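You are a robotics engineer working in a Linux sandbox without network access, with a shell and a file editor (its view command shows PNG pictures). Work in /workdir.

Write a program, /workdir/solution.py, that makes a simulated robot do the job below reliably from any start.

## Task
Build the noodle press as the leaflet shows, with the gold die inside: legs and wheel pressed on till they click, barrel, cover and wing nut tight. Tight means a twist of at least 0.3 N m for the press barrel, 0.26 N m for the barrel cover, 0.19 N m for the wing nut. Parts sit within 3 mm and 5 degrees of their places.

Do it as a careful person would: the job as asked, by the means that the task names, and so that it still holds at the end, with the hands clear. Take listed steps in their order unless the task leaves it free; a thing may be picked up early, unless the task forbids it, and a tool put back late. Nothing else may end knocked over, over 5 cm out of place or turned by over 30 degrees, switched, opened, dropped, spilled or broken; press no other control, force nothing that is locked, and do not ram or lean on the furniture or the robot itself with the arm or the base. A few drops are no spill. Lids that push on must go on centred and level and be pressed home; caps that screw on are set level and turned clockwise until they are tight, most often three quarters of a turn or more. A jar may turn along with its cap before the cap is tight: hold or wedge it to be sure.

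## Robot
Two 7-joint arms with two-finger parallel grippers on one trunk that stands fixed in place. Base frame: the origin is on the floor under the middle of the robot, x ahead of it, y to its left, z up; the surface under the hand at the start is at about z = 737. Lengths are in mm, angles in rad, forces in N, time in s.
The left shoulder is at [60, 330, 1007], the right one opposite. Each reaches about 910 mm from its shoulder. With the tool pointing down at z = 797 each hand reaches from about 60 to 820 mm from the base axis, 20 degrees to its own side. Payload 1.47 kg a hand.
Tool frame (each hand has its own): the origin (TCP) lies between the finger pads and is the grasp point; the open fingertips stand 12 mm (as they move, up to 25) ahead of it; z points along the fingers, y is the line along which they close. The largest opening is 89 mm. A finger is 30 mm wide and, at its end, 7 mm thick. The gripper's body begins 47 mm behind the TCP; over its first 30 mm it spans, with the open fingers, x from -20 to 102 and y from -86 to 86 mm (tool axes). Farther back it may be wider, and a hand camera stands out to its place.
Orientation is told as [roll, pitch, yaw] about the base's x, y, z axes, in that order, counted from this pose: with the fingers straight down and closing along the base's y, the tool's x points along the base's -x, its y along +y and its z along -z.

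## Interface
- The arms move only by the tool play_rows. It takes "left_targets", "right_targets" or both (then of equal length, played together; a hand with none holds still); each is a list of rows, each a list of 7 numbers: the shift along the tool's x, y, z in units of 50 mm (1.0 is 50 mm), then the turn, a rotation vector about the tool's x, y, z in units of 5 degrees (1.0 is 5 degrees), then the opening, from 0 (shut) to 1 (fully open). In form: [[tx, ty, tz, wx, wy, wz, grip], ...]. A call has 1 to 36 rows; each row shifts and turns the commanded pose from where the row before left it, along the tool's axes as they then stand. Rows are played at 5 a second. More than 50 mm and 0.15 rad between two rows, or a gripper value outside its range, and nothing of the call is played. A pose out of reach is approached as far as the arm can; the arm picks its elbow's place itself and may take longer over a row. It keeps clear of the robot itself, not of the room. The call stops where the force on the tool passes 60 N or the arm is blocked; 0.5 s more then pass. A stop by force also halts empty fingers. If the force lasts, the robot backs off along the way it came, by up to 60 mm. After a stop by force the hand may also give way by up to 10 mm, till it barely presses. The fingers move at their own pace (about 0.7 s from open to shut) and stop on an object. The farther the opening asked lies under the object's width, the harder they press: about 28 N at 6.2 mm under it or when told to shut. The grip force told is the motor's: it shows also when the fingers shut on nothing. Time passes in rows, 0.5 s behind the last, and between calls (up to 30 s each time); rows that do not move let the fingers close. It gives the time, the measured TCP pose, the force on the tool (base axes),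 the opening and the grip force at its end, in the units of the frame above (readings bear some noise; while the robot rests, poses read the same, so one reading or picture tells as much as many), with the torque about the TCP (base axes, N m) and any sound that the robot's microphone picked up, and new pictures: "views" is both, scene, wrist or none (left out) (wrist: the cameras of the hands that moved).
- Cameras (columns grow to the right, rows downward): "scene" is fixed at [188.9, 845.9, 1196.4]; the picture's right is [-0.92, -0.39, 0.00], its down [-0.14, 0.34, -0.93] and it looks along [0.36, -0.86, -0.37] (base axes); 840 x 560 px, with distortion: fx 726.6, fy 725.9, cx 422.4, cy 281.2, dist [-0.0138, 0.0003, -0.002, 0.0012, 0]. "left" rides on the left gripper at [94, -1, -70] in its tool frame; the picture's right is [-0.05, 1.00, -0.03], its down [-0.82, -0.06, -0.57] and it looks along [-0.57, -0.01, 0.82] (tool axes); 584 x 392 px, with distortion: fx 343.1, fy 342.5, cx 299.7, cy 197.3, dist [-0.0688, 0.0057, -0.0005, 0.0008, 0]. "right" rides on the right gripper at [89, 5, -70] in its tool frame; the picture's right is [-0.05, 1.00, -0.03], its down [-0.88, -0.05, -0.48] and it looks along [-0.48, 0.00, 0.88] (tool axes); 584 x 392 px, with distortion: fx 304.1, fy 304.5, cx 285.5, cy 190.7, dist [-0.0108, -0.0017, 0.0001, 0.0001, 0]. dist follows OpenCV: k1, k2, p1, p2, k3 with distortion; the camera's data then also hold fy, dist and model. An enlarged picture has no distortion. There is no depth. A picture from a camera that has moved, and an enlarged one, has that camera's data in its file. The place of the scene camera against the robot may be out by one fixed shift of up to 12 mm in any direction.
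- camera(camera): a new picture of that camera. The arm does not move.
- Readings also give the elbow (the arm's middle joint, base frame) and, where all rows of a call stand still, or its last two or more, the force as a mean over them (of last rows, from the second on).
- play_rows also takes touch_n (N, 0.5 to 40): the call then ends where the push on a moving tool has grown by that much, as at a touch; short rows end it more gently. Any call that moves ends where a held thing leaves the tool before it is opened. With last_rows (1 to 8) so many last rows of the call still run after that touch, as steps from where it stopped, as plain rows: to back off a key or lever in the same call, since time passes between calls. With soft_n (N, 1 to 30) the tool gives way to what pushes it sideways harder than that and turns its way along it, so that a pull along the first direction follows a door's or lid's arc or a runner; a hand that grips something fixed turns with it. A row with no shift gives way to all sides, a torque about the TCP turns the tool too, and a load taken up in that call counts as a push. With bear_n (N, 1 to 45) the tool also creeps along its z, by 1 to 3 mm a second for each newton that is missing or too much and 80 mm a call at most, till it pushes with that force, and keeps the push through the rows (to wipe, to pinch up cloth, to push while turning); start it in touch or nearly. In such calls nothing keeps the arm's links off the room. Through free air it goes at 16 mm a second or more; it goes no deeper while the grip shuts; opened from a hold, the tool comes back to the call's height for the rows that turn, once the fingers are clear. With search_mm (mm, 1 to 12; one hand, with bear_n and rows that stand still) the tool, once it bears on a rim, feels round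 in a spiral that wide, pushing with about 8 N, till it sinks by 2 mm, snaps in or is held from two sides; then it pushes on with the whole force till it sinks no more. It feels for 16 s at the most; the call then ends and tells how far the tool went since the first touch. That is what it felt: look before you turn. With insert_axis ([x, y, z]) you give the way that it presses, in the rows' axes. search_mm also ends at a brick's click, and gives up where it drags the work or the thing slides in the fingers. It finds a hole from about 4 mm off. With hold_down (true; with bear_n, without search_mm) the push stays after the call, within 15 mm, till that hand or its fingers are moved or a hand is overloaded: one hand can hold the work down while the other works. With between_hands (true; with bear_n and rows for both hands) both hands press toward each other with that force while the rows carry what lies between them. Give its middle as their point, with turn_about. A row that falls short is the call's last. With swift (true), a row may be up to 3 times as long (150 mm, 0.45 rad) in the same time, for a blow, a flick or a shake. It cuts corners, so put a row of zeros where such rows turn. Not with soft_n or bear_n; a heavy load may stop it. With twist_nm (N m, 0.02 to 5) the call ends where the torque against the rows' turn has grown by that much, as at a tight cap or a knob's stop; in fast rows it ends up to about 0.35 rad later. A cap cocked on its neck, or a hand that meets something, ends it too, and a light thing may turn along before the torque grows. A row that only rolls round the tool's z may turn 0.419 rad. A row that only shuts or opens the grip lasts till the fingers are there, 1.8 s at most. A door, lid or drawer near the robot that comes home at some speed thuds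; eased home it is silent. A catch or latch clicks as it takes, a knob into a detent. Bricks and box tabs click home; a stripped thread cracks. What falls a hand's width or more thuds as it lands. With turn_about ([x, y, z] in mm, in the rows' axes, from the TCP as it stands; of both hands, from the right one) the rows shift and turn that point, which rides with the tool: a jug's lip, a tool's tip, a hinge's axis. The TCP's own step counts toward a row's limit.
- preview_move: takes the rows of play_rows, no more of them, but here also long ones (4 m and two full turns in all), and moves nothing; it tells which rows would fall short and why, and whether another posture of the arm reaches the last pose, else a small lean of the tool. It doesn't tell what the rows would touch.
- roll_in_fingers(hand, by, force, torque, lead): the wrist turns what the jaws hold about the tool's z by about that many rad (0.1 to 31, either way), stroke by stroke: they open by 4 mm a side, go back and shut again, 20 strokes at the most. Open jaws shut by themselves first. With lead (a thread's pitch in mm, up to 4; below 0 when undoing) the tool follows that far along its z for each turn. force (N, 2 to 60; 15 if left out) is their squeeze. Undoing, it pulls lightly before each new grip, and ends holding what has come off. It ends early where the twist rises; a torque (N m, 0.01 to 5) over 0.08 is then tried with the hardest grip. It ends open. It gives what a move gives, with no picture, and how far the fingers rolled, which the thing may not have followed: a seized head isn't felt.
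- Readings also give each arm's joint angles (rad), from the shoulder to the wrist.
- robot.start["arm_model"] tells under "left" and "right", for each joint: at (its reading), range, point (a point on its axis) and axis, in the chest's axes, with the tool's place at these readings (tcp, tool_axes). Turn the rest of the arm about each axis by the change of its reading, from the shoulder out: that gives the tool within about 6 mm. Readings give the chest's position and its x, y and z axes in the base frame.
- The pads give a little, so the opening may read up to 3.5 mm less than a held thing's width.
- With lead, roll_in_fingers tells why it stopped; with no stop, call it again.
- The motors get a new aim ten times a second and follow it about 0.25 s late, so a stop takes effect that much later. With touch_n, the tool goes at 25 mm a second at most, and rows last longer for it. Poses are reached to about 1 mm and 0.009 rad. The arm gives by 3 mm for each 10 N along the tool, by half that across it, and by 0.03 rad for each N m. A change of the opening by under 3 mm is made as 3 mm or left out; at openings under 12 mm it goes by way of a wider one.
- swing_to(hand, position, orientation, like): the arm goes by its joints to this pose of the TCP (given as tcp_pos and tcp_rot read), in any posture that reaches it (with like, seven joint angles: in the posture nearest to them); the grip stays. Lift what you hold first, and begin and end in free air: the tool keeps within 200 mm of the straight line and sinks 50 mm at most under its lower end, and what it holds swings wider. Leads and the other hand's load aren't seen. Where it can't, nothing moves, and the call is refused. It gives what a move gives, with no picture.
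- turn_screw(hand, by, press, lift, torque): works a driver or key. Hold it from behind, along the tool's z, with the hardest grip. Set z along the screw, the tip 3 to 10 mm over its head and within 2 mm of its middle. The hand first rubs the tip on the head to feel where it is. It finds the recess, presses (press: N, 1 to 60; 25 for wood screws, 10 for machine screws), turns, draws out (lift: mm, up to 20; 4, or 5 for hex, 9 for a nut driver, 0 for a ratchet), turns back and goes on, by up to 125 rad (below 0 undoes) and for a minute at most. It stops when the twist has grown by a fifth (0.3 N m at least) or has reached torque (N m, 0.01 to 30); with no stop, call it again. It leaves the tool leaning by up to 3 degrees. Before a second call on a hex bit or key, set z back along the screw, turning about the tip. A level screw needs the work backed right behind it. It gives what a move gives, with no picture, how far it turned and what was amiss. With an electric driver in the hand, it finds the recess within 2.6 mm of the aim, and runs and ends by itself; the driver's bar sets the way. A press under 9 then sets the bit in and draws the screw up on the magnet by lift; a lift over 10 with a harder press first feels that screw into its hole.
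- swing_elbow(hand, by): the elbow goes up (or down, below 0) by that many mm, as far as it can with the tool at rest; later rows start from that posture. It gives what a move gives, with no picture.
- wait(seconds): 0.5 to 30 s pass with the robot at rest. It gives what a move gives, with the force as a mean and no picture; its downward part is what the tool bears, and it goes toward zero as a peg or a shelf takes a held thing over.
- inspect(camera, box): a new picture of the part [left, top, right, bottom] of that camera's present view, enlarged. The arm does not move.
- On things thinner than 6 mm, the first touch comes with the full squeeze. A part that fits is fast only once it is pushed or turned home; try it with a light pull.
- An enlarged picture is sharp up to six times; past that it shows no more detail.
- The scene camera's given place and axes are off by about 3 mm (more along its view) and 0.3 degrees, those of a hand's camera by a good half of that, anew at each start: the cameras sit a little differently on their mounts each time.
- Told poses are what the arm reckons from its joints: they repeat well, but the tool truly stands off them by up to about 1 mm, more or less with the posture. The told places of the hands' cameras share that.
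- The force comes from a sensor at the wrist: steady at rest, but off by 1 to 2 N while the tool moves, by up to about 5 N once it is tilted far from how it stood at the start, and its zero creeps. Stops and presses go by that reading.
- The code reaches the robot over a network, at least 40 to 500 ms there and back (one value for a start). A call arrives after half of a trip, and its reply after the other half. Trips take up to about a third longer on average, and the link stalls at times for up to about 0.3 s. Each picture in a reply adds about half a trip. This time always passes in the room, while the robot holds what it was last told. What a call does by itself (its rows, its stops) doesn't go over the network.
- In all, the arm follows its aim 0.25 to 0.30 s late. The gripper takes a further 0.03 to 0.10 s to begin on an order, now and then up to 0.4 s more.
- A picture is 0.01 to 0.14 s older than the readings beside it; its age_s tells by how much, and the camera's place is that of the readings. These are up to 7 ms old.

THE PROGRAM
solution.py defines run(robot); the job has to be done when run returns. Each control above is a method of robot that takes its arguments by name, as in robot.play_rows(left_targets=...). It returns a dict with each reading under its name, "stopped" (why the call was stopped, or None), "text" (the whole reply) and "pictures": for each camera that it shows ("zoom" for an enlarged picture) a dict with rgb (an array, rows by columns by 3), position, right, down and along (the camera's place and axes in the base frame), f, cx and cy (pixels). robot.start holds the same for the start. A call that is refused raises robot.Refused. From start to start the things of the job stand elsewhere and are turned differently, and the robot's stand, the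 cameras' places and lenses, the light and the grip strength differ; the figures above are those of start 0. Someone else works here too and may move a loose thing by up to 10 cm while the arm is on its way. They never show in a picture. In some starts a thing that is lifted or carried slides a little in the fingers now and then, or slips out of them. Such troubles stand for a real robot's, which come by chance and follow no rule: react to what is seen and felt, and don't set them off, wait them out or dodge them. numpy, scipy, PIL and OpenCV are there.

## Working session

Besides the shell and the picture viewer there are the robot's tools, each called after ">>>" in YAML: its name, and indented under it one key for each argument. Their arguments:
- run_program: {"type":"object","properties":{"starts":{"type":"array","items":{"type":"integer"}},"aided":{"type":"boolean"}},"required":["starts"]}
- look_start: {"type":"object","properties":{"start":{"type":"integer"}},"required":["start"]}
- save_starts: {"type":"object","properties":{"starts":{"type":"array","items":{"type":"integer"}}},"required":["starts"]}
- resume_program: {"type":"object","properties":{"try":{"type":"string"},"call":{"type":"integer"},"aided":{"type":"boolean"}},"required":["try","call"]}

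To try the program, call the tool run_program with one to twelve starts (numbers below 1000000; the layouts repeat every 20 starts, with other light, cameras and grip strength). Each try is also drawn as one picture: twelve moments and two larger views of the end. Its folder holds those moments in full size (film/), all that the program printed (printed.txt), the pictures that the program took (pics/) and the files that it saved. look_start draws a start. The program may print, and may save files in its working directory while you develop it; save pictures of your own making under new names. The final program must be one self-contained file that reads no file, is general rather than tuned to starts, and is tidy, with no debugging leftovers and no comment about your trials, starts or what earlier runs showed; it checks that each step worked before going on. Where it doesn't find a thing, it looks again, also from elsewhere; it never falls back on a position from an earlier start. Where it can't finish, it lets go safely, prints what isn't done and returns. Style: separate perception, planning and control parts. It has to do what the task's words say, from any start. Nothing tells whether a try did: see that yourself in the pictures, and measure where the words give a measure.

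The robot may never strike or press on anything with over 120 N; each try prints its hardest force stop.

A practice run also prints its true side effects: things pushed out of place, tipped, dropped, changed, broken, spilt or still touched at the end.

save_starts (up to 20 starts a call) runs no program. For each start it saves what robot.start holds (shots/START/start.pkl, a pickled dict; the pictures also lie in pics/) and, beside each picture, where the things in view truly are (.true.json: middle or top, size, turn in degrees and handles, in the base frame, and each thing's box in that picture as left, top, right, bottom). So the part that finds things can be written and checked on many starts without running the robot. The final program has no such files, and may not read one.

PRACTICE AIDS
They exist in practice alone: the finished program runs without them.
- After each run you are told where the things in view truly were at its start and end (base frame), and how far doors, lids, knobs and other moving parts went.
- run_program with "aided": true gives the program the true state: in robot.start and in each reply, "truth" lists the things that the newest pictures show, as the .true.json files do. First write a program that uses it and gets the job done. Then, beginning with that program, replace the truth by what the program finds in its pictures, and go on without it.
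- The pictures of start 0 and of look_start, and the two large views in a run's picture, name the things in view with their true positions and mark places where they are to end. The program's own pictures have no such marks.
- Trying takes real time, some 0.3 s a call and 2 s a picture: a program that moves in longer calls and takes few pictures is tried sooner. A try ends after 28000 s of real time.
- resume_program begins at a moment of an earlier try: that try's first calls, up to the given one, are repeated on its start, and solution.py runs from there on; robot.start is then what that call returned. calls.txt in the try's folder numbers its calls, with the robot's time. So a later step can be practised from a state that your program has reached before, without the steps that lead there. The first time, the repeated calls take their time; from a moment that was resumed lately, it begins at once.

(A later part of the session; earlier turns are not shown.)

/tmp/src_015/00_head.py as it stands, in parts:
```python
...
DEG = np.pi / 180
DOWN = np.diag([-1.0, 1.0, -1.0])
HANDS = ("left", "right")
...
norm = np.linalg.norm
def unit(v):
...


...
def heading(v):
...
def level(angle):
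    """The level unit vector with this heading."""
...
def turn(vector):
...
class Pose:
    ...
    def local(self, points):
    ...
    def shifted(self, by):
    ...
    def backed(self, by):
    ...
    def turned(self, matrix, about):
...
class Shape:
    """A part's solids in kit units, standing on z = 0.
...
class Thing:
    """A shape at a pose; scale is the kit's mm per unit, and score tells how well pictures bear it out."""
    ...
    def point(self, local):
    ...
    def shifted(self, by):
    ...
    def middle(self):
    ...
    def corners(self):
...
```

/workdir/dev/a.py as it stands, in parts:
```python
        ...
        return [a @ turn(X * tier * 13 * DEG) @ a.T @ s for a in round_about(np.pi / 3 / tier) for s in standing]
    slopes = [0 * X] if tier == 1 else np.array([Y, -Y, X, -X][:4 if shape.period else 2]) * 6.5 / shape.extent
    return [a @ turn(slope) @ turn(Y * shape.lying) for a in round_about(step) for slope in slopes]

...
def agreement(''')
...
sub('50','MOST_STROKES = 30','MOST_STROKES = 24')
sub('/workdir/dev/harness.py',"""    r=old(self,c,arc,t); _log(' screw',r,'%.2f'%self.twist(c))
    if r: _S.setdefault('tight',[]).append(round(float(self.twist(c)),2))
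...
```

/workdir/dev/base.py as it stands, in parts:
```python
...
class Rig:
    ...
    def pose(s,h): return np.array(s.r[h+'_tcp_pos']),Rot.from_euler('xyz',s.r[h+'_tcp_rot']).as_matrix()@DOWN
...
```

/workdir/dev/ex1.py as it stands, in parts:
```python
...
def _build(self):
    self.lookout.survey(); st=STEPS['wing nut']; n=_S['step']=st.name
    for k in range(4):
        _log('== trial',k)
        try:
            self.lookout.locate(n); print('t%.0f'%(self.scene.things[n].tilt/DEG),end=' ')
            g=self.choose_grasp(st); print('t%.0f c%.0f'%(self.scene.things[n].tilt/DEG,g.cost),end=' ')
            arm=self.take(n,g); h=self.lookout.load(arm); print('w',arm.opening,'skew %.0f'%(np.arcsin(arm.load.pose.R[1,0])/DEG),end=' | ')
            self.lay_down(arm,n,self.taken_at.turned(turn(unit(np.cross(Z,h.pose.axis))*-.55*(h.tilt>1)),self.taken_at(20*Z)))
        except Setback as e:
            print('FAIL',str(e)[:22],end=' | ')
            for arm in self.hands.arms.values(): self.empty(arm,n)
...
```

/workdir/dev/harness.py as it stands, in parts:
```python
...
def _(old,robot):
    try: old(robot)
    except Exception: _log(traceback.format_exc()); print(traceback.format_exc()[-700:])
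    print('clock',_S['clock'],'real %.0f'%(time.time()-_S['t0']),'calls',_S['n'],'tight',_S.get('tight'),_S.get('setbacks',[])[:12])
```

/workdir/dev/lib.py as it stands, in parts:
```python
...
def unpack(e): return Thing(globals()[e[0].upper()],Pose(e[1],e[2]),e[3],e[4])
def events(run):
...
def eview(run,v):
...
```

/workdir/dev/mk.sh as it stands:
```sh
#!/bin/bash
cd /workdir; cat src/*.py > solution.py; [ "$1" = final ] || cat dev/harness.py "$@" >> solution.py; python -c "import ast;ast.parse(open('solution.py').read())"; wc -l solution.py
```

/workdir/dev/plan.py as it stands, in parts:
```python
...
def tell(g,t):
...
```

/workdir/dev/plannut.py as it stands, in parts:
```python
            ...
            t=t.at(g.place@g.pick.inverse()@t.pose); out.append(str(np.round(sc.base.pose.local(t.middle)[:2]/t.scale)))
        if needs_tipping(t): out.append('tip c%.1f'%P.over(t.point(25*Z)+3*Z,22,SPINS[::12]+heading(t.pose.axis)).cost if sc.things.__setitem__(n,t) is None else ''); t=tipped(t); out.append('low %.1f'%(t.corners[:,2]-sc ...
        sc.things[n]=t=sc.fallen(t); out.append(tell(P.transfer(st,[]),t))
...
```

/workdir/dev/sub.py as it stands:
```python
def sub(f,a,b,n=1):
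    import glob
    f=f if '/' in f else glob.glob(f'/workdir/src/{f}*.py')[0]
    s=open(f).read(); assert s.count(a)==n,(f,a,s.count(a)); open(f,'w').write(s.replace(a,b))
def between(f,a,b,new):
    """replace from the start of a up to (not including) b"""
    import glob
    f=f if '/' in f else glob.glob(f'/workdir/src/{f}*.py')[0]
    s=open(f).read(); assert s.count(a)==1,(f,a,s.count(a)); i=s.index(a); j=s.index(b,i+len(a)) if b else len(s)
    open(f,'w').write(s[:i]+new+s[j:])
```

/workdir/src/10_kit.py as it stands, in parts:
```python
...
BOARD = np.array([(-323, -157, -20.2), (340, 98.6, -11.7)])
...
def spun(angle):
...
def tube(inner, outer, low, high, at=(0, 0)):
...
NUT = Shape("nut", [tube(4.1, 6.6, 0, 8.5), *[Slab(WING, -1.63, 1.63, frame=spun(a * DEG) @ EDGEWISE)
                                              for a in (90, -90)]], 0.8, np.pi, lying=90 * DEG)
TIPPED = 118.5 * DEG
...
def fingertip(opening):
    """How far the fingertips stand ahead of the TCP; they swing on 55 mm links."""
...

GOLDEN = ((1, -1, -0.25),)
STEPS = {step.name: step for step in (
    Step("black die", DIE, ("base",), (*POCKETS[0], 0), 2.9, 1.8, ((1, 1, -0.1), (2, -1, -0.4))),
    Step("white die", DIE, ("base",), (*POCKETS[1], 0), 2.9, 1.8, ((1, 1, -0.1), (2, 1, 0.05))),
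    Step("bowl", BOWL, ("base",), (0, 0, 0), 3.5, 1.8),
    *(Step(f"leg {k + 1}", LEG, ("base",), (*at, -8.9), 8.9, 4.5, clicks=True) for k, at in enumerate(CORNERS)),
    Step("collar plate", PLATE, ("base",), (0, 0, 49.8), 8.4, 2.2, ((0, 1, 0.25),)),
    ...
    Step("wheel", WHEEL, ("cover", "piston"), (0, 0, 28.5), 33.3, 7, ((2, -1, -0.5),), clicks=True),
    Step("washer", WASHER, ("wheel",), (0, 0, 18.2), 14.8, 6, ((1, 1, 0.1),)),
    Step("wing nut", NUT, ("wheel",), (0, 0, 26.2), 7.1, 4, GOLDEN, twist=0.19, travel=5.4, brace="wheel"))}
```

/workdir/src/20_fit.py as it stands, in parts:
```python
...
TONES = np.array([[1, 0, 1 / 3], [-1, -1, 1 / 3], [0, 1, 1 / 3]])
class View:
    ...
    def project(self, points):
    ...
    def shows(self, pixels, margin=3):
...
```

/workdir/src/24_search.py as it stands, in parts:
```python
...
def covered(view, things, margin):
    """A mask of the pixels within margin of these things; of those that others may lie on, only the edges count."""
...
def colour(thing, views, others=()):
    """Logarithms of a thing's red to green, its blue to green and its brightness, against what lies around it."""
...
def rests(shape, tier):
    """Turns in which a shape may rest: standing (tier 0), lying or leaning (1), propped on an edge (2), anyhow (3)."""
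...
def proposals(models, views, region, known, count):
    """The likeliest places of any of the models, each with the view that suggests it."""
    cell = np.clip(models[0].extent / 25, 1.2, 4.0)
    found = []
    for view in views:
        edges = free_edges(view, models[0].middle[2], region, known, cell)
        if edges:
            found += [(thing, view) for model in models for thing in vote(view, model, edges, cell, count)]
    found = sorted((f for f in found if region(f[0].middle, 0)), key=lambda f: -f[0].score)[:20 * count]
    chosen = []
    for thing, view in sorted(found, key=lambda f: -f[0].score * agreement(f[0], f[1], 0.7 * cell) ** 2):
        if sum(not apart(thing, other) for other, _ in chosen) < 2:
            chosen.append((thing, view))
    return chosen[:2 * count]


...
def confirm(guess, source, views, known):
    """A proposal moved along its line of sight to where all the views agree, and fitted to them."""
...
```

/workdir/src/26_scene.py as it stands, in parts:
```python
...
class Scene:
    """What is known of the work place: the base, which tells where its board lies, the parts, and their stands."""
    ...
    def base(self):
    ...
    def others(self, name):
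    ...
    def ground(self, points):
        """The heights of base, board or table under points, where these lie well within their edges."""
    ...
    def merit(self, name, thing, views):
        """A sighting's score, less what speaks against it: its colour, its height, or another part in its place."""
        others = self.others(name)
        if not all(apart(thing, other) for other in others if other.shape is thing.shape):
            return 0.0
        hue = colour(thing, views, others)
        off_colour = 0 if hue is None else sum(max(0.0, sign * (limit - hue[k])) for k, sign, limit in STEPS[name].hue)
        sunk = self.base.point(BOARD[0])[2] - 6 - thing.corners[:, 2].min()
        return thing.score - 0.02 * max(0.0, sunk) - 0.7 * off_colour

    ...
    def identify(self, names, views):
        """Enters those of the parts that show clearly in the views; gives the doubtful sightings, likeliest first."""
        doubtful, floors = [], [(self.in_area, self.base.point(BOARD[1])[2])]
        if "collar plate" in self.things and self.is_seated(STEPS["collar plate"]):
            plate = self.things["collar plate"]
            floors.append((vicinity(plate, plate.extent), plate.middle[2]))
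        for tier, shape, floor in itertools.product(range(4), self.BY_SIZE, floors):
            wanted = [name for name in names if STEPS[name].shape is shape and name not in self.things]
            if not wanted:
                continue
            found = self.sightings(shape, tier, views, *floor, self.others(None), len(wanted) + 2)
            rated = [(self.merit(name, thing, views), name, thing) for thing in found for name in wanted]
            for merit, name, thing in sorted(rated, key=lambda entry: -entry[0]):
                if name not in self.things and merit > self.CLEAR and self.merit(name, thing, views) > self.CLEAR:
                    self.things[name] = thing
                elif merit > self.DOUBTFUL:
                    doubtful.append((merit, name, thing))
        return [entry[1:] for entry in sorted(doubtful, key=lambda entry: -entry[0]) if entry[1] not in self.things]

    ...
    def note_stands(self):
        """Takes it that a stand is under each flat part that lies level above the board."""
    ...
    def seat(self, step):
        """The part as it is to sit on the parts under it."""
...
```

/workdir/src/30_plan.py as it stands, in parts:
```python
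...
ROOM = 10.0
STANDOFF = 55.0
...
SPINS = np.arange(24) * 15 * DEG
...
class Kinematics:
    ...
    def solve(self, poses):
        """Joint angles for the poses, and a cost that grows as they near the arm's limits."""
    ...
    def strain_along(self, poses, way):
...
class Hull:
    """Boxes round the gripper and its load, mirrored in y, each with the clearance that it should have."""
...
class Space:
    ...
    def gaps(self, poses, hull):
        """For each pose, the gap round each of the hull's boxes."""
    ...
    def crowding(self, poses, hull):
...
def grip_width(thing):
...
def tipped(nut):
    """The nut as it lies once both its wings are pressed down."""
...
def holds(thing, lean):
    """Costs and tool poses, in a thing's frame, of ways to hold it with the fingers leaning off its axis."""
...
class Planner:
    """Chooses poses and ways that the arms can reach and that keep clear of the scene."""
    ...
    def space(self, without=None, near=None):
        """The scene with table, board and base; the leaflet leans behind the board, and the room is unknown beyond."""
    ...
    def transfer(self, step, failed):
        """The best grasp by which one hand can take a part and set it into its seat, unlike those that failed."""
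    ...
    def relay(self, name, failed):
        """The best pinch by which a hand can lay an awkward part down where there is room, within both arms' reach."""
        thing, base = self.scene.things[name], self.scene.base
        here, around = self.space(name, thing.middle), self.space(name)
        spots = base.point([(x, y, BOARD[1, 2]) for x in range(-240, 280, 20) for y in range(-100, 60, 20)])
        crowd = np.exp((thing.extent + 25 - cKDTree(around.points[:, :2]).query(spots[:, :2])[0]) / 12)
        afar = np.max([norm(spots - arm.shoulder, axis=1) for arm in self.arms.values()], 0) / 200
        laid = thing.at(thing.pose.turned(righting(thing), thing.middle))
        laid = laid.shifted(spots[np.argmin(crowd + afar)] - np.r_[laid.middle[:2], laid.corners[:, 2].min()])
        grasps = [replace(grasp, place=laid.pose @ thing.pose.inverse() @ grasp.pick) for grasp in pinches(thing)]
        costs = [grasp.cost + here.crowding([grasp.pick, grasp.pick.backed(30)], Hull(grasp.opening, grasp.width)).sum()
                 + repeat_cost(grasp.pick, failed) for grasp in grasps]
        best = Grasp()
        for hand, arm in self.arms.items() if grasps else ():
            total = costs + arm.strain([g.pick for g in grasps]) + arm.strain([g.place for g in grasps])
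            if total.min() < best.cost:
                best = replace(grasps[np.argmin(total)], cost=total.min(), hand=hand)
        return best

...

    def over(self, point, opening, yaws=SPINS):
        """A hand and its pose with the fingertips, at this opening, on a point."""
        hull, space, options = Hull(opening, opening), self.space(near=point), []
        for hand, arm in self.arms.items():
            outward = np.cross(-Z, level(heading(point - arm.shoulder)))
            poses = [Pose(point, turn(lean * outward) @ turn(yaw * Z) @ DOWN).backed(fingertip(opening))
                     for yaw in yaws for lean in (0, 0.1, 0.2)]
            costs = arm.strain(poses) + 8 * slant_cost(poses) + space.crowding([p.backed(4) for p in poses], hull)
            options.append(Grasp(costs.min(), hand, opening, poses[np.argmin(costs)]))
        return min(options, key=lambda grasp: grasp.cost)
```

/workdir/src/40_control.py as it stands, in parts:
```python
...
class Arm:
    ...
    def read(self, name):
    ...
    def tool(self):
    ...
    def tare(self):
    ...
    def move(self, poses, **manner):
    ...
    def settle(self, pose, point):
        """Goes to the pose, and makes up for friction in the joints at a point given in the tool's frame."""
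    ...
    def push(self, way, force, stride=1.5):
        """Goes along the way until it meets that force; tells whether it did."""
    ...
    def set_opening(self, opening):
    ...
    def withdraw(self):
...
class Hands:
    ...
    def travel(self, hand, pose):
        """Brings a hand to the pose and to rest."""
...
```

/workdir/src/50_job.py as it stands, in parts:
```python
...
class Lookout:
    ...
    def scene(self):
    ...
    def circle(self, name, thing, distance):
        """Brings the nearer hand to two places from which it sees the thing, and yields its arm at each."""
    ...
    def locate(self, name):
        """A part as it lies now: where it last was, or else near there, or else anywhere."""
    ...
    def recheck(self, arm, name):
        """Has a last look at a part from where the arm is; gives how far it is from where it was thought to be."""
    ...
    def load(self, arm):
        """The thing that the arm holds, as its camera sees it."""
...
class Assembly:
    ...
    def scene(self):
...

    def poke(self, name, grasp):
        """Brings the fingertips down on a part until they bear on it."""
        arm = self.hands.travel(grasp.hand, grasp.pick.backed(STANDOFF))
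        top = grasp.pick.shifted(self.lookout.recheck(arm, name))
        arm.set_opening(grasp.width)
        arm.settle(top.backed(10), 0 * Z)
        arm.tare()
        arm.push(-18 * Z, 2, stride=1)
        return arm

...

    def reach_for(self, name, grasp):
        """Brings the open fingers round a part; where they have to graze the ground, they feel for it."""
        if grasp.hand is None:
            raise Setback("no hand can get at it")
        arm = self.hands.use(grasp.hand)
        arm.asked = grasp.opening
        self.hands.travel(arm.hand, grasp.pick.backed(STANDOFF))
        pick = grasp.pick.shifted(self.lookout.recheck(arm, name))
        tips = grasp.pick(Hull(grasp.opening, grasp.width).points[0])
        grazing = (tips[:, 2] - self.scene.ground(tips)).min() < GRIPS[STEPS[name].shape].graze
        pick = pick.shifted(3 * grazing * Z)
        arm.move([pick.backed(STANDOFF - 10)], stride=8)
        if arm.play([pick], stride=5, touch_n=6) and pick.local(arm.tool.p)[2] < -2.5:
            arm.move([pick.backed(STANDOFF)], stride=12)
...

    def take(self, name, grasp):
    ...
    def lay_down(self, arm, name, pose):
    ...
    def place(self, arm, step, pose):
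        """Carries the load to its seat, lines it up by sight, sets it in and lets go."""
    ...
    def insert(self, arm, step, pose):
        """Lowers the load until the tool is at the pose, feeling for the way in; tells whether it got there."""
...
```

View /workdir/pics/a.png

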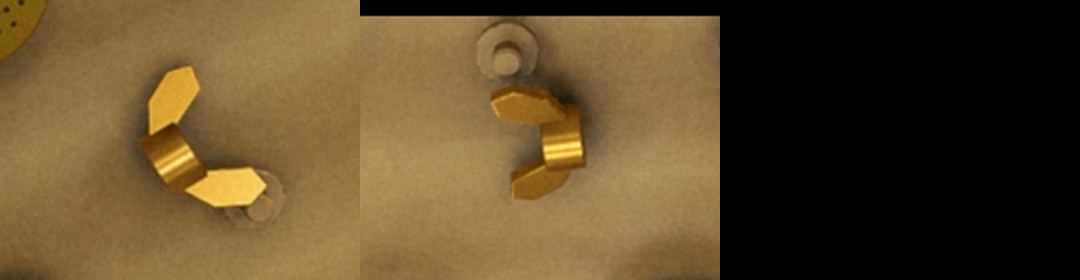

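```bash
cd /workdir/dev && cat > /tmp/e3.py <<'EOF'
from sub import *
between('50','    def poke','    def reach_for','''    def poke(self, name, grasp, way=-Z):
        """Brings the fingertips down along the way until they bear on a part."""
        arm = self.hands.travel(grasp.hand, grasp.pick.backed(STANDOFF))
        top = grasp.pick.shifted(self.lookout.recheck(arm, name))
        arm.set_opening(grasp.width)
        arm.settle(top.shifted(-10 * way), 0 * Z)
        arm.tare()
        arm.push(18 * way, 2, stride=1)
        return arm

    def tip(self, name):
        """Rolls the lying nut over onto both wings, and lets go gently so that it doesn't rock back."""
        nut = self.scene.things[name]
        arm = self.poke(name, *self.planner.tipping(nut))
        arm.move([arm.tool.shifted(4 * Z)], stride=0.6)
        arm.withdraw()
        self.scene.things[name] = tipped(nut)
        self.lookout.locate(name)

''')
open('/workdir/src/30_plan.py','a').write('''
    def tipping(self, nut):
        """A pose with the fingers' edges on the ends of the lying nut's wings, and the way its raised wing goes down."""
        _, wing, axis = nut.pose.R.T
        grasp = self.over(nut.point(13.7 * Z) + 15 * axis + 3 * Z, 22, SPINS[::12] + heading(axis), leans=[0])
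        return grasp, 0.55 * level(heading(axis + 1.5 * wing[2] * wing)) - Z
''')
sub('30','yaws=SPINS):','yaws=SPINS, leans=(0, 0.1, 0.2)):')
sub('30','for yaw in yaws for lean in (0, 0.1, 0.2)]','for yaw in yaws for lean in leans]')
EOF
PYTHONPATH=. python /tmp/e3.py; cd ..; tail -c 700 src/30_plan.py | head -4;  export OMP_NUM_THREADS=1 OPENBLAS_NUM_THREADS=1; cat > /tmp/s0.py <<'EOF'
import sys; sys.path.insert(0,'dev')
from lib import *
run='018_start0'; T=np.array([547,-167,754.])
E=[e for e in events(run) if e['kind']=='identify']
for e in E[1:3]:
    V=[eview(run,v) for v in e['views']]; sc=Scene(None); sc.things={k:unpack(t) for k,t in e['scene'].items()}
    for tier in range(3):
        models=[Thing(NUT,Pose(R=R),sc.base.scale) for R in rests(NUT,tier)]; h=sc.base.point(BOARD[1])[2]
        models=[m.shifted(Z*(h-m.corners[:,2].min())) for m in models]; t0=time.time()
        P=proposals(models,V,sc.in_area,sc.others(None),8)
        print(tier,round(time.time()-t0),' | '.join('%s%.2f %.2f %s'%('*'*int(norm((t.middle-T)[:2])<8),t.score,agreement(t,v,.84),np.round(t.middle[:2]).astype(int)) for t,v in P[:9]))
        print('   ',[round(confirm(t,v,V,sc.others(None)).score,2) for t,v in P if norm((t.middle-T)[:2])<8])
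EOF
python /tmp/s0.py
```

```text
ening))
                     for yaw in yaws for lean in leans]
            costs = arm.strain(poses) + 8 * slant_cost(poses) + space.crowding([p.backed(4) for p in poses], hull)
            options.append(Grasp(costs.min(), hand, opening, poses[np.argmin(costs)]))
0 3 0.16 0.56 [704 238] | 0.16 0.54 [698 329] | 0.15 0.55 [704 259] | 0.15 0.51 [698 312] | 0.16 0.49 [710 151] | 0.16 0.49 [708 212] | 0.15 0.49 [743 146] | 0.14 0.50 [766 -25] | 0.13 0.52 [755  58]
    []
1 2 0.13 0.49 [ 793 -109] | 0.15 0.47 [769  48] | 0.20 0.40 [749 185] | 0.14 0.48 [ 789 -111] | 0.14 0.45 [764  47] | 0.21 0.37 [772 186] | 0.14 0.44 [777 -29] | 0.24 0.32 [425 110] | 0.13 0.43 [771 -32]
    []
2 6 *0.17 0.56 [ 549 -166] | 0.18 0.47 [ 386 -374] | 0.16 0.50 [749 144] | 0.21 0.43 [782 -51] | 0.22 0.40 [315 316] | 0.17 0.45 [775  45] | 0.16 0.46 [641 468] | 0.16 0.44 [ 390 -349] | 0.25 0.35 [425 113]
    [0.72]
0 3 0.17 0.55 [702 278] | 0.17 0.52 [698 326] | 0.14 0.57 [704 235] | 0.16 0.53 [702 305] | 0.13 0.56 [704 252] | 0.14 0.53 [755  61] | 0.14 0.52 [710 184] | 0.13 0.50 [762   6] | 0.14 0.48 [708 212]
    []
1 2 *0.13 0.54 [ 547 -167] | 0.14 0.50 [769  48] | 0.17 0.44 [ 803 -218] | 0.15 0.42 [747 184] | 0.16 0.41 [793 -85] | 0.14 0.42 [774 138] | 0.18 0.38 [334 149] | 0.15 0.41 [749 137] | 0.17 0.38 [334 159]
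    [0.71]
2 6 0.19 0.45 [780 -49] | 0.16 0.49 [769  49] | 0.18 0.45 [775  45] | 0.18 0.42 [324 308] | 0.21 0.39 [773  27] | 0.16 0.45 [793 -78] | 0.20 0.39 [314 316] | 0.22 0.36 [421 163] | 0.17 0.40 [429  29]
    []
```

```bash
cd /workdir/dev && cat > /tmp/e4.py <<'EOF'
from sub import *
sub('24','''    slopes = [0 * X] if tier == 1 else np.array([Y, -Y, X, -X][:4 if shape.period else 2]) * 6.5 / shape.extent
''','''    slopes = [0 * X] if tier == 1 else np.array([Y, -Y]) * 6.5 / shape.extent
    if shape is NUT:
        slopes = [0.3 * X, -0.3 * X, (TIPPED - NUT.lying) * Y] if tier == 1 else [0 * X, *slopes]
''')
sub('24','[:20 * count]','[:50 * count]')
sub('26','len(wanted) + 2)','len(wanted) + 7)')
EOF
PYTHONPATH=. python /tmp/e4.py; cd ..; export OMP_NUM_THREADS=1 OPENBLAS_NUM_THREADS=1; cat > dev/reid.py <<'EOF'
"""reid.py run... : redo the first identify offline"""
from lib import *
for run in sys.argv[1:]:
    run=os.path.basename(run)
    try: E=events(run); e=[e for e in E if e['kind']=='identify'][0]
    except Exception: continue
    V=[eview(run,v) for v in e['views']]; sc=Scene(unpack(e['scene']['base'])); t0=time.time()
    d=sc.identify(list(STEPS),V)
    ref=[x for x in E if 'scene' in x and len(x['scene'])>10][:1]; ref={k:unpack(t) for k,t in ref[0]['scene'].items()} if ref else {}
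    odd=[n for n,t in sc.things.items() if n in ref and min(norm(t.middle-r.middle) for k,r in ref.items() if k[:3]==n[:3])>8]
    print(run[:3]+run[9:],'%ds'%(time.time()-t0),[n for n in STEPS if n not in sc.things] or '',odd or '',*['%s %.2f'%(n[:4],t.score) for n,t in sc.things.items() if t.score<.62 and n!='base'],end=' | ',flush=True)
EOF
(python dev/reid.py runs/018_start{0,1,2,5,8,14} runs/017_start27 runs/016_start4* > /tmp/a.txt & python dev/reid.py runs/018_start{15,24,13,19,50,12} runs/015_start{29,31} runs/017_start52 > /tmp/b.txt; wait) 2>&1 | tail -3; cat /tmp/a.txt /tmp/b.txt
```

```text
0180 53s  ['wing nut'] barr 0.59 | 0181 43s  ['washer'] cove 0.56 wash 0.61 | 0182 42s   | 0185 41s   | 0188 43s   | 01814 48s   cove 0.59 | 01727 46s   | 01640 55s  ['leg 4'] leg  0.59 barr 0.55 | 01645 44s  ['white die'] | 01815 51s   | 01824 47s   | 01813 48s   | 01819 46s   barr 0.59 wing 0.57 | 01850 43s   | 01812 48s   leg  0.59 leg  0.58 wing 0.59 | 01529 45s   wing 0.58 | 01531 48s   | 01752 44s   wing 0.56 | 
```

```bash
cd /workdir; export OMP_NUM_THREADS=1 OPENBLAS_NUM_THREADS=1; cat > /tmp/s24.py <<'EOF'
import sys; sys.path.insert(0,'dev')
from plan import *
for run,s in (('018_start24',24),('018_start13',13),('018_start50',10),('018_start5',5)):
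  for e in [e for e in events(run) if e['kind']=='transfer'][:4:3]:
    sc=Scene(None); sc.things={k:unpack(t) for k,t in e['scene'].items()}; sc.note_stands(); n='wing nut'
    P=Planner(pickle.load(open(f'shots/{s}/start.pkl','rb'))); P.scene=sc
    for k,st in STEPS.items():
        if k!=n: sc.things[k]=sc.seat(st).shifted(-7*Z*bool(st.twist))
    t=sc.things[n]; g=P.transfer(st,[])
    if g.hand: print(run,'t%.0f'%(t.tilt/DEG),tell(g,t),P.arms[g.hand].solve([g.place])[0][0],P.space(n,sc.seat(st).middle).gaps([g.place],Hull(g.opening,g.width))[0].round())
    else: print(run,'t%.0f'%(t.tilt/DEG),'NONE')
EOF
python /tmp/s24.py
```

```text
018_start24 t118 NONE
018_start24 t118 l19 L118 x-8 b2 [ 1.04  1.05  0.    1.36 -1.97  1.87  2.37] [13. 12.  9.  7.  8. 34. 36. 51. 81. 42.]
018_start13 t90 NONE
018_start13 t119 l19 L118 x-8 b2 [ 1.21  0.93  0.    1.56 -1.73  2.08  2.4 ] [13. 11.  9.  7.  9. 35. 36. 52. 81. 36.]
018_start50 t91 NONE
018_start50 t117 NONE
018_start5 t88 NONE
018_start5 t118 NONE
```

```bash
cd /workdir; export OMP_NUM_THREADS=1 OPENBLAS_NUM_THREADS=1; cat > /tmp/k.py <<'EOF'
import sys; sys.path.insert(0,'dev')
from plan import *
S=pickle.load(open('shots/10/start.pkl','rb')); m=S['arm_model']['left']; print(np.array(m['range']).T); P=Planner(S); K=P.arms['left']
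print(np.round(norm(np.diff(np.vstack([K.points,K.tool.p]),axis=0),axis=1)))
for s in (10,5,4,13,0,1):
    sc=scene(s); p=sc.base.pose.p+Z*(sc.base.scale*(49.8+7+63+28.5+26.2+12.5)); out=[]
    for lean in (90,100,118):
      for h in HANDS:
        K=P.arms[h]; poses=[Pose(p,turn(y*Z)@turn(lean*DEG*Y)@DOWN).backed(20) for y in SPINS]
        if poses[0].R[2,0]<0: poses=[q@spun(np.pi) for q in poses]
        c=K.strain_along(poses,43*Z); k=c.argmin(); out.append('%d%s %.1f h%.0f %s'%(lean,h[0],c[k],heading(poses[k].axis)/DEG,K.solve([poses[k]])[0][0][3:].round(1)))
    print(s,p.round(),' | '.join(out))
EOF
python /tmp/k.py; grep -A12 'plan left' runs/016_start45/log.txt | tail -14 | grep -E '^  \.' | tail -3 | sed -E 's/\{.*//' | cut -c1-200
```

```text
[[-3.05 -2.02 -3.05 -0.05 -3.05 -1.66 -3.05]
 [ 3.05  2.06  3.05  3.16  3.05  3.11  3.05]]
[  0. 293.  53. 351.   0. 123. 150.]
10 [687. -53. 979.] 90l 1.2 h30 [ 1.3 -1.7  1.5  2.2] | 90r 1.1 h-45 [ 1.3 -1.6  1.6  2.2] | 100l 1.4 h30 [ 1.2 -1.8  1.6  2.2] | 100r 1.3 h-45 [ 1.3 -1.7  1.7  2.2] | 118l 1.9 h30 [ 1.1 -2.   1.8  2.3] | 118r 1.7 h-45 [ 1.2 -1.9  1.9  2.3]
5 [658.  40. 977.] 90l 1.1 h45 [ 1.4 -1.5  1.6  2.2] | 90r 1.2 h-30 [ 1.4 -1.6  1.5  2.2] | 100l 1.3 h45 [ 1.4 -1.6  1.8  2.3] | 100r 1.4 h-30 [ 1.4 -1.8  1.6  2.3] | 118l 1.7 h45 [ 1.3 -1.9  2.   2.3] | 118r 1.8 h-30 [ 1.3 -2.   1.8  2.4]
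4 [612. -94. 974.] 90l 1.1 h30 [ 1.3 -1.6  1.6  2.2] | 90r 1.0 h-60 [ 1.4 -1.4  1.8  2.2] | 100l 1.3 h30 [ 1.3 -1.7  1.7  2.2] | 100r 1.2 h105 [ 1.4  1.5  1.9 -2.3] | 118l 1.7 h-105 [ 1.2  1.9  1.9 -2.3] | 118r 1.7 h105 [ 1.4  1.7  2.1 -2.3]
13 [503. -69. 983.] 90l 1.0 h45 [ 1.3 -1.3  1.9  2.2] | 90r 1.1 h-60 [ 1.6 -1.2  2.   2.4] | 100l 1.2 h-120 [ 1.5  1.5  1.9 -2.3] | 100r 1.3 h120 [ 1.6  1.3  2.1 -2.4] | 118l 1.7 h-120 [ 1.5  1.7  2.1 -2.4] | 118r 2.1 h120 [ 1.6  1.5  2.3 -2.4]
0 [603.  22. 975.] 90l 1.0 h-105 [ 1.5  1.4  1.7 -2.3] | 90r 1.0 h-45 [ 1.3 -1.4  1.8  2.2] | 100l 1.2 h-105 [ 1.5  1.6  1.8 -2.3] | 100r 1.2 h-45 [ 1.3 -1.6  1.9  2.2] | 118l 1.7 h-105 [ 1.4  1.8  2.1 -2.3] | 118r 1.7 h105 [ 1.4  1.8  2.  -2.3]
1 [ 588. -199.  962.] 90l 1.3 h15 [ 1.2 -1.7  1.4  2.2] | 90r 1.0 h-75 [ 1.5 -1.2  1.9  2.3] | 100l 1.5 h-105 [ 1.2  1.8  1.5 -2.3] | 100r 1.3 h-75 [ 1.5 -1.3  2.   2.4] | 118l 2.0 h-105 [ 1.1  2.1  1.8 -2.3] | 118r 2.0 h-75 [ 1.4 -1.5  2.2  2.4]
  . 707 1218.2 play l 4 [519.9 2.9 789.0] [0.000 -0.007 1.679] F [1.6 0.3 0.0] T [-0.05 0.23 0.01] w 36.0 27.6 q [-0.1 0.8 0.8 1.8 -0.7 0.9 -0.4] 
  . 708 1225.0 play l 30 [646.0 26.6 1021.2] [-1.647 1.571 2.318] F [2.1 0.5 -0.7] T [0.09 -0.15 0.15] w 36.0 28.5 q [0.7 0.8 0.2 1.3 -1.6 1.8 2.1] 
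  . 711 1227.0 play l 2 [646.9 27.3 1004.5] [0.124 1.559 -2.194] F [2.3 0.3 -0.5] T [0.07 -0.13 0.18] w 36.0 27.5 q [0.7 0.8 0.2 1.3 -1.6 1.8 2.2] 
```

```bash
cd /workdir; export OMP_NUM_THREADS=1 OPENBLAS_NUM_THREADS=1; cat > /tmp/s24.py <<'EOF'
import sys; sys.path.insert(0,'dev')
from plan import *
for run,s,i in (('018_start24',24,0),('018_start24',24,3),('018_start50',10,3),('018_start5',5,3),('018_start5',5,1)):
    e=[e for e in events(run) if e['kind']=='transfer'][i]
    sc=Scene(None); sc.things={k:unpack(t) for k,t in e['scene'].items()}; sc.note_stands(); n='wing nut'
    P=Planner(pickle.load(open(f'shots/{s}/start.pkl','rb'))); P.scene=sc
    for k,st in STEPS.items():
        if k!=n: sc.things[k]=sc.seat(st).shifted(-7*Z*bool(st.twist))
    t=sc.things[n]; w=grip_width(t); hull=Hull(w+ROOM,w); seat=sc.seat(st); here,there=P.space(n,t.middle),P.space(n,seat.middle)
    print(run,'t%.0f'%(t.tilt/DEG),tell(P.transfer(st,[]),t),'low %.1f'%(t.corners[:,2]-sc.ground(t.corners)).min(),[round(norm(q.middle-t.middle)) for q in sc.stands if norm(q.middle-t.middle)<70])
    f=[f for f in (t.pose,t.pose@spun(np.pi)) if (f.R@turn(Y*118*DEG))[2,2]>.6][0]
    for c,h in holds(t,118*DEG)[:9]:
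        q=h.local(Z*12.75*t.scale); a=here.crowding([f@h],hull)[0]
        if a<40: print('   x%.0f b%.1f hold %.1f take %.1f set %.1f strain'%(q[0],fingertip(w)-q[2],c,a,there.crowding([seat.pose.shifted(2.4*Z)@spun(a)@h for a in SPINS],hull).min()),[round(K.strain_along([f@h],70*Z)[0],1) for K in P.arms.values()])
EOF
python /tmp/s24.py
```

```text
018_start24 t118 NONE low 0.2 []
018_start24 t118 l19 L118 x-8 b2 low 0.0 []
   x0 b5.5 hold 1.6 take 22.8 set 4.2 strain [np.float64(0.6), np.float64(11.7)]
018_start50 t117 NONE low 1.1 []
018_start5 t118 NONE low 0.4 []
018_start5 t117 NONE low 0.8 []
```

```bash
cd /workdir; export OMP_NUM_THREADS=1 OPENBLAS_NUM_THREADS=1; sed -i 's/118\*DEG)\[:9\]/118*DEG)/; s/if a<40/if a<12 and q[0]<1/; s/\[round(K.strain_along(\[f@h\],70\*Z)\[0\],1) for K in P.arms.values()\]/np.array([K.strain_along([f@h],70*Z)[0] for K in P.arms.values()])/' /tmp/s24.py; python /tmp/s24.py
```

```text
018_start24 t118 NONE low 0.2 []
018_start24 t118 l19 L118 x-8 b2 low 0.0 []
   x-0 b3.5 hold 2.0 take 5.1 set 3.3 strain [ 0.6  11.68]
   x-8 b3.5 hold 3.0 take 5.3 set 1.1 strain [ 0.61 11.58]
   x-0 b2.0 hold 3.9 take 2.1 set 2.9 strain [ 0.6  11.68]
   x-8 b2.0 hold 4.9 take 2.2 set 1.0 strain [ 0.6  11.58]
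   x-0 b0.5 hold 16.7 take 1.2 set 2.9 strain [ 0.59 11.68]
   x-8 b0.5 hold 17.7 take 1.3 set 0.7 strain [ 0.59 11.57]
018_start50 t117 NONE low 1.1 []
018_start5 t118 NONE low 0.4 []
018_start5 t117 NONE low 0.8 []
```

```bash
cd /workdir/dev && cat > /tmp/e5.py <<'EOF'
from sub import *
sub('30','''        crowd = np.exp((thing.extent + 25 - cKDTree(around.points[:, :2]).query(spots[:, :2])[0]) / 12)
''','''        offsets = around.points - spots[:, None]
        room = (norm(offsets[..., :2], axis=2) - np.clip(offsets[..., 2] - 10, 0, 100)).min(1)
        crowd = np.exp((thing.extent + 25 - room) / 12)
''')
EOF
PYTHONPATH=. python /tmp/e5.py; cd ..; export OMP_NUM_THREADS=1 OPENBLAS_NUM_THREADS=1; cat > /tmp/o.py <<'EOF'
import sys; sys.path.insert(0,'dev')
from lib import *
for run,n in [a.split(':') for a in sys.argv[1:]]:
    E=events(run); e=[e for e in E if e['kind']=='identify'][0]
    V=[eview(run,v) for v in e['views']]; sc=Scene(unpack(e['scene']['base'])); sc.identify(list(STEPS),V)
    ref=[x for x in E if 'scene' in x and len(x['scene'])>10][0]['scene']
    print(run,[(k,t.middle.round(),round(t.score,2),round(t.tilt/DEG)) for k,t in sc.things.items() if n in k],'REF',[(k,unpack(t).middle.round(),round(t[4],2)) for k,t in ref.items() if n in k])
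EOF
(python /tmp/o.py 018_start0:nut 018_start1:washer & python /tmp/o.py '016_start40:leg 4' 016_start45:white; wait) | sed 's/array//g'
```

```text
018_start0 [('wing nut', ([ 548., -167.,  756.]), 0.71, 90)] REF [('wing nut', ([ 794., -118.,  766.]), 0.49)]
018_start1 [('washer', ([ 448., -334.,  744.]), 0.61, 18)] REF [('washer', ([ 530., -429.,  747.]), 0.52)]
016_start40 [('leg 4', ([453., 262., 789.]), 0.59, 0)] REF [('leg 4', ([438., 182., 788.]), 0.72)]
016_start45 [('white die', ([595., 365., 746.]), 0.72, 2)] REF [('white die', ([ 526., -126.,  757.]), 0.72)]
```

```bash
cd /workdir; export OMP_NUM_THREADS=1 OPENBLAS_NUM_THREADS=1; cat > dev/cols.py <<'EOF'
from lib import *
import collections,re
C=collections.defaultdict(list); N=collections.defaultdict(list)
for run in sys.argv[1:]:
    run=os.path.basename(run)
    try: E=events(run); e=[e for e in E if e['kind']=='identify'][0]; ref=[x for x in E if 'scene' in x and len(x['scene'])>10][0]['scene']
    except Exception: continue
    V=[eview(run,v) for v in e['views']]; T={k:unpack(t) for k,t in ref.items()}
    for k,t in T.items():
        if t.score>.6 and k!='base':
            c=colour(t,V,[o for o in T.values() if o is not t])
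            if c is not None: C[k[:5] if 'leg' not in k else 'leg'].append(c)
    for m in re.finditer(r' recognise \[[^]]*\] (\D+)\d? ?(0\.\d\d) .*guess \[[^]]*\] \[([^]]*)\]',open(f'runs/{run}/log.txt').read()):
        if float(m[2])>.55: N[m[1][:5] if 'leg' not in m[1] else 'leg'].append(np.array(m[3].split(),float))
for k in C:
    a=np.array(C[k]); b=np.array(N[k] or [[9,9,9]]); print(k,len(a),a.min(0),a.max(0),' near',len(b),b.min(0),b.max(0))
EOF
python dev/cols.py runs/01[0-8]_*
```

```text
colla 23 [ 0.36  0.13 -0.52] [ 0.57  0.44 -0.25]  near 8 [ 0.36  0.16 -0.56] [ 0.6   0.44 -0.37]
wheel 23 [-0.19  0.26 -1.01] [-0.12  0.44 -0.68]  near 5 [-0.18  0.24 -0.95] [-0.13  0.39 -0.72]
barre 20 [-0.17 -0.05 -0.37] [0.04 0.29 0.05]  near 12 [-0.14  0.03 -0.41] [0.15 0.28 0.25]
bowl 23 [-0.19 -0.   -0.4 ] [0.04 0.4  0.23]  near 1 [9 9 9] [9 9 9]
cover 21 [ 0.02 -1.04 -0.71] [ 0.26 -0.5  -0.38]  near 6 [ 0.02 -0.92 -0.59] [ 0.17 -0.63  0.04]
pisto 23 [-0.19 -0.03 -0.11] [0.   0.4  0.37]  near 5 [-0.18  0.23  0.04] [-0.14  0.38  0.21]
seali 23 [-0.71  0.57 -0.24] [-0.53  0.84  0.  ]  near 8 [-0.7   0.55 -0.26] [-0.59  0.76 -0.04]
gold  23 [ 0.   -0.78 -0.44] [ 0.1  -0.26 -0.16]  near 9 [ 0.   -0.87 -0.47] [ 0.1  -0.42  0.06]
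black 23 [-0.2   0.28 -0.77] [-0.16  0.46 -0.56]  near 8 [-0.19  0.26 -0.72] [-0.16  0.42 -0.44]
white 23 [-0.28  0.25  0.36] [-0.15  0.45  0.61]  near 8 [-0.22  0.25  0.4 ] [-0.15  0.38  0.57]
leg 88 [-0.02 -0.09 -0.36] [ 0.08  0.08 -0.03]  near 32 [-0.01 -0.1  -0.36] [ 0.09  0.09 -0.11]
washe 22 [-0.22  0.27  0.12] [-0.14  0.43  0.48]  near 6 [-0.21  0.28  0.14] [-0.17  0.43  0.42]
wing  20 [ 0.02 -1.   -0.76] [ 0.24 -0.39 -0.15]  near 158 [ 0.03 -0.99 -0.75] [ 0.3  -0.36 -0.07]
```

```bash
cd /workdir; export OMP_NUM_THREADS=1 OPENBLAS_NUM_THREADS=1; cat > /tmp/c2.py <<'EOF'
import sys; sys.path.insert(0,'dev')
from lib import *
for run in ('016_start45','016_start50'):
    last={}
    for e in events(run):
        if e['kind']=='track' and e['step'] and STEPS[e['step']].shape.name==e['thing'][0] and e['others'] and STEPS[e['step']].hue: last[e['step']]=e
    print(run,*['%s %s;'%(n[:5],colour(unpack(e['thing']),[eview(run,e['views'][0])],[unpack(o) for o in e['others']])) for n,e in last.items()])
    e=[e for e in events(run) if e['kind']=='identify'][0]; V=[eview(run,v) for v in e['views']]; b=unpack(e['scene']['base'])
    for name,p in (('board',(-100,-100,-11.7)),('table',(-100,-190,-20)),('base',(50,0,0)),('pocket',(80,30,0)),('pocket2',(80,-30,0))):
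        for v in V[9:]:
            q=v.project(b.point(p))
            if v.shows(q): print('   ',name,np.log(v.rgb[int(q[1]),int(q[0])]+8.)@TONES,end=''); break
    print()
EOF
python /tmp/c2.py
```

```text
016_start45 black [-0.53 -0.06 -0.26]; white [-0.59 -0.09  0.84]; colla [ 0.45  0.3  -0.43]; gold  [-0.24 -0.83 -0.03]; seali [-1.19  0.32  0.26]; cover [ 0.05 -0.76 -0.62]; wheel [-0.19  0.29 -0.91]; washe None; wing  None;
    board [ 0.2  -0.51  4.69]    table [ 0.02 -0.15  5.01]    base [0.97 0.   4.43]    pocket [ 0.02 -0.12  4.08]    pocket2 [-0.01 -0.14  5.41]
016_start50 black [-0.66 -0.01 -0.37]; white [-0.47 -0.04  0.68]; colla [ 0.35  0.28 -0.28]; gold  [-0.44 -0.49  0.47]; seali [-1.04  0.49  0.26]; cover [ 0.1  -0.78 -0.33]; wheel [-0.14  0.36 -0.81]; washe None; wing  [ 0.1  -0.97 -0.56];
    board [ 0.22 -0.62  4.69]    table [ 0.01 -0.18  5.25]    base [ 0.91 -0.1   4.57]    pocket [ 0.05 -0.09  4.27]    pocket2 [ 0.01 -0.11  5.46]
```

```bash
cd /workdir/dev && cat > /tmp/e6.py <<'EOF'
from sub import *
sub('10','((1, 1, -0.1), (2, -1, -0.4))','(*GREY, (2, -1, -0.4))')
sub('10','((1, 1, -0.1), (2, 1, 0.05))','(*GREY, (2, 1, 0.3))')
sub('10','14.8, 6, ((1, 1, 0.1),))','14.8, 6, GREY)')
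sub('10','GOLDEN = ((1, -1, -0.25),)','GOLDEN, GREY = ((1, -1, -0.25),), ((1, 1, 0.22),)')
sub('26','''        off_colour = 0 if hue is None else sum(max(0.0, sign * (limit - hue[k])) for k, sign, limit in STEPS[name].hue)
''','''        around = self.ground(thing.middle + 1.2 * thing.extent * np.array([X, -X, Y, -Y]))
        leeway = 0.0 if np.allclose(around, self.base.point(BOARD[1])[2]) else 0.4
        limits = STEPS[name].hue if hue is not None else ()
        off_colour = sum(max(0.0, sign * (limit - hue[k]) - leeway) for k, sign, limit in limits)
''')
sub('26','0.7 * off_colour','1.2 * off_colour')
sub('26','''        """A sighting's score, less what speaks against it: its colour, its height, or another part in its place."""
''','''        """A sighting's score, less what speaks against it: its colour, its height, or another part in its place.

        Colours are known against the board, so there is leeway where something else lies round the thing.
        """
''')
sub('/workdir/dev/ex1.py','''            self.lay_down(arm,n,self.taken_at.turned(turn(unit(np.cross(Z,h.pose.axis))*-.55*(h.tilt>1)),self.taken_at(20*Z)))''',
'''            self.lay_down(arm,n,self.taken_at.turned(turn(unit(np.cross(Z,h.pose.axis))*-.45*(h.tilt>1.8)),self.taken_at(20*Z)))''')
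sub('/workdir/dev/ex1.py','''            arm=self.take(n,g)''','''            if k%2==0 and g.hand: g=replace(self.planner.relay(n,[]),cost=0); arm=self.take(n,g); h=arm.held; self.lay_down(arm,n,g.place.turned(turn(unit(np.cross(Z,h.pose.axis))*-.5),g.place(24*Z))); print(end='| '); continue
            arm=self.take(n,g)''')
sub('/workdir/dev/ex1.py','200*Z','280*Z')
sub('/workdir/dev/harness.py',"_S.get('setbacks',[])[:12])","_S.get('setbacks',[])[:12] if _S.get('tell',1) else '')")
open('ex1.py','a').write("_S['tell']=0\n")
EOF
PYTHONPATH=. python /tmp/e6.py; cd ..; dev/mk.sh dev/ex1.py; python dev/lint.py | head -3; export OMP_NUM_THREADS=1 OPENBLAS_NUM_THREADS=1; sed -i 's/P.over(t.point(25\*Z)+3\*Z,22,SPINS\[::12\]+heading(t.pose.axis)).cost/P.tipping(t)[0].cost/' dev/plannut.py; (python dev/plannut.py 0 1 2 5 7 9 & python dev/plannut.py 10 12 13 16 19; wait) 2>&1 | sort -n
```

```text
2145 solution.py
undefined set()
unused ['__matmul__', '__call__']
long [(1166, 121), (1371, 122), (1401, 121)]
0 t90 r17 NONE RELAY right 7 w20 tips 0.9 [-160. -100.] tip c2.7 low 0.0 r16 L118 x-8 b2
1 t90 r1 NONE RELAY right 4 w19 tips 3.0 [-200. -100.] tip c2.8 low -0.0 l17 L118 x-8 b2
2 t90 r1 NONE RELAY right 12 w16 tips 9.4 [-160. -100.] tip c3.3 low 0.0 r17 L118 x-8 b2
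5 t88 r-18 NONE RELAY left 20 w16 tips 9.5 [-160. -100.] tip c4.1 low 0.0 l17 L118 x-8 b2
7 t88 r1 NONE RELAY right 3 w20 tips 2.5 [-160. -100.] tip c3.1 low 0.0 r17 L118 x-8 b2
9 t91 r1 NONE RELAY left 7 w21 tips 1.3 [-160. -100.] tip c3.9 low 0.1 l17 L100 x8 b2
10 t89 r0 NONE RELAY left 4 w20 tips 1.4 [-160. -100.] tip c3.4 low 0.1 r16 L118 x-8 b2
12 t91 r-0 NONE RELAY left 7 w20 tips 1.2 [-160. -100.] tip c3.3 low 0.1 r16 L100 x8 b2
13 t89 r-0 NONE RELAY left 6 w20 tips 11.1 [-140. -100.] tip c3.2 low 0.0 r18 L118 x-8 b2
16 t90 r-2 NONE RELAY left 7 w20 tips 0.9 [-160. -100.] tip c3.5 low 0.1 r16 L100 x8 b2
19 t90 r2 NONE RELAY left 7 w20 tips 10.7 [-160. -100.] tip c3.0 low 0.0 r17 L118 x-8 b2
```

```bash
cd /workdir; ls runs/016_start45/film | tail -4; python - <<'EOF'
import cv2,glob
f=sorted(glob.glob('runs/016_start45/film/*.png')); im=cv2.imread('runs/016_start45/film.png'); h,w=im.shape[:2]; print(im.shape)
im=im[int(h*.6):]; cv2.imwrite('pics/a.png',cv2.resize(im,None,fx=1300/w,fy=1300/w,interpolation=cv2.INTER_AREA))
EOF
```

```text
08_897s.png
09_1105s.png
10_1294s.png
11_1492s.png
(1000, 1280, 3)
```

View /workdir/pics/a.png

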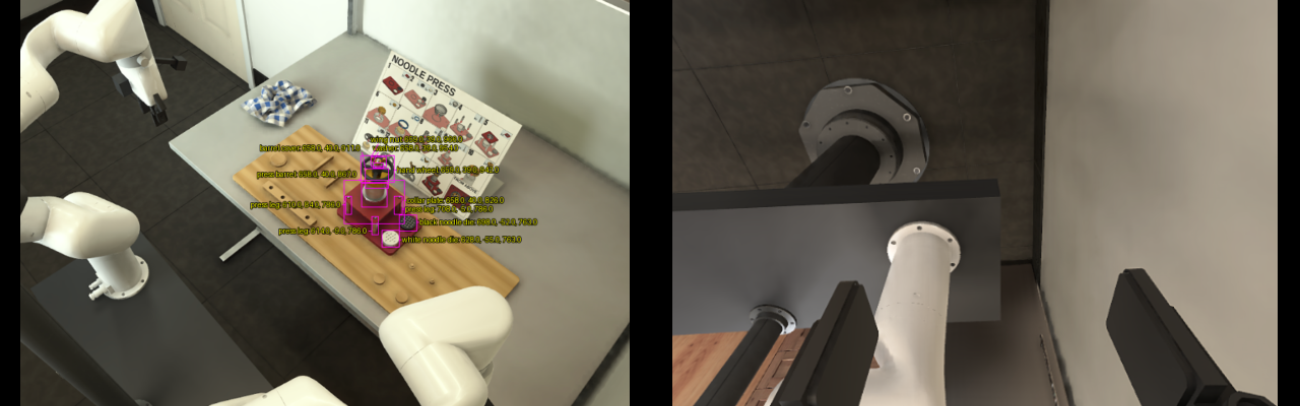

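```bash
cd /workdir; export OMP_NUM_THREADS=1 OPENBLAS_NUM_THREADS=1; cat > dev/ortho.py <<'EOF'
from lib import *
ims=[]
for run in sys.argv[1:]:
    E=events(run); e=[e for e in E if e['kind']=='identify'][0]; V=[eview(run,v) for v in e['views']]
    sc=Scene(unpack(e['scene']['base'])); b=sc.base; k=1.9
    xs,ys=np.meshgrid(np.arange(-330,345,1/k),np.arange(105,-165,-1/k)); W=b.point(np.c_[xs.ravel(),ys.ravel(),np.full(xs.size,-6)])
    im=np.zeros((len(W),3),np.uint8); best=np.full(len(W),-1.)
    for v in V:
        q=v.project(W); s=unit(v.camera.p-W)[:,2]; ok=v.shows(q)&(s>best); qi=np.rint(q[ok]).astype(int); m=~covered(v,v.fingers,8)[qi[:,1],qi[:,0]]
        idx=np.nonzero(ok)[0][m]; im[idx]=v.rgb[qi[m,1],qi[m,0]]; best[idx]=s[idx]
    im=np.clip(im.reshape(*xs.shape,3)*1.3,0,255).astype(np.uint8); px=lambda x,y:(int((x+330)*k),int((105-y)*k))
    for x in range(-300,340,50):
        cv2.putText(im,str(x),px(x,95),0,.4,(0,255,255))
        for y in range(-150,100,50): cv2.drawMarker(im,px(x,y),(0,255,255),0,7); cv2.putText(im,str(y),px(-328,y),0,.4,(0,255,255))
    for f in globals().get('FIXTURES',Shape('',[tube(0,1,0,1)],1)).corners: cv2.circle(im,px(*f[:2]),0,(255,0,255))
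    ims.append(im)
cv2.imwrite('pics/a.png',np.vstack(ims)[...,::-1])
EOF
python dev/ortho.py 018_start0 018_start1
```

```text
(no output)
```

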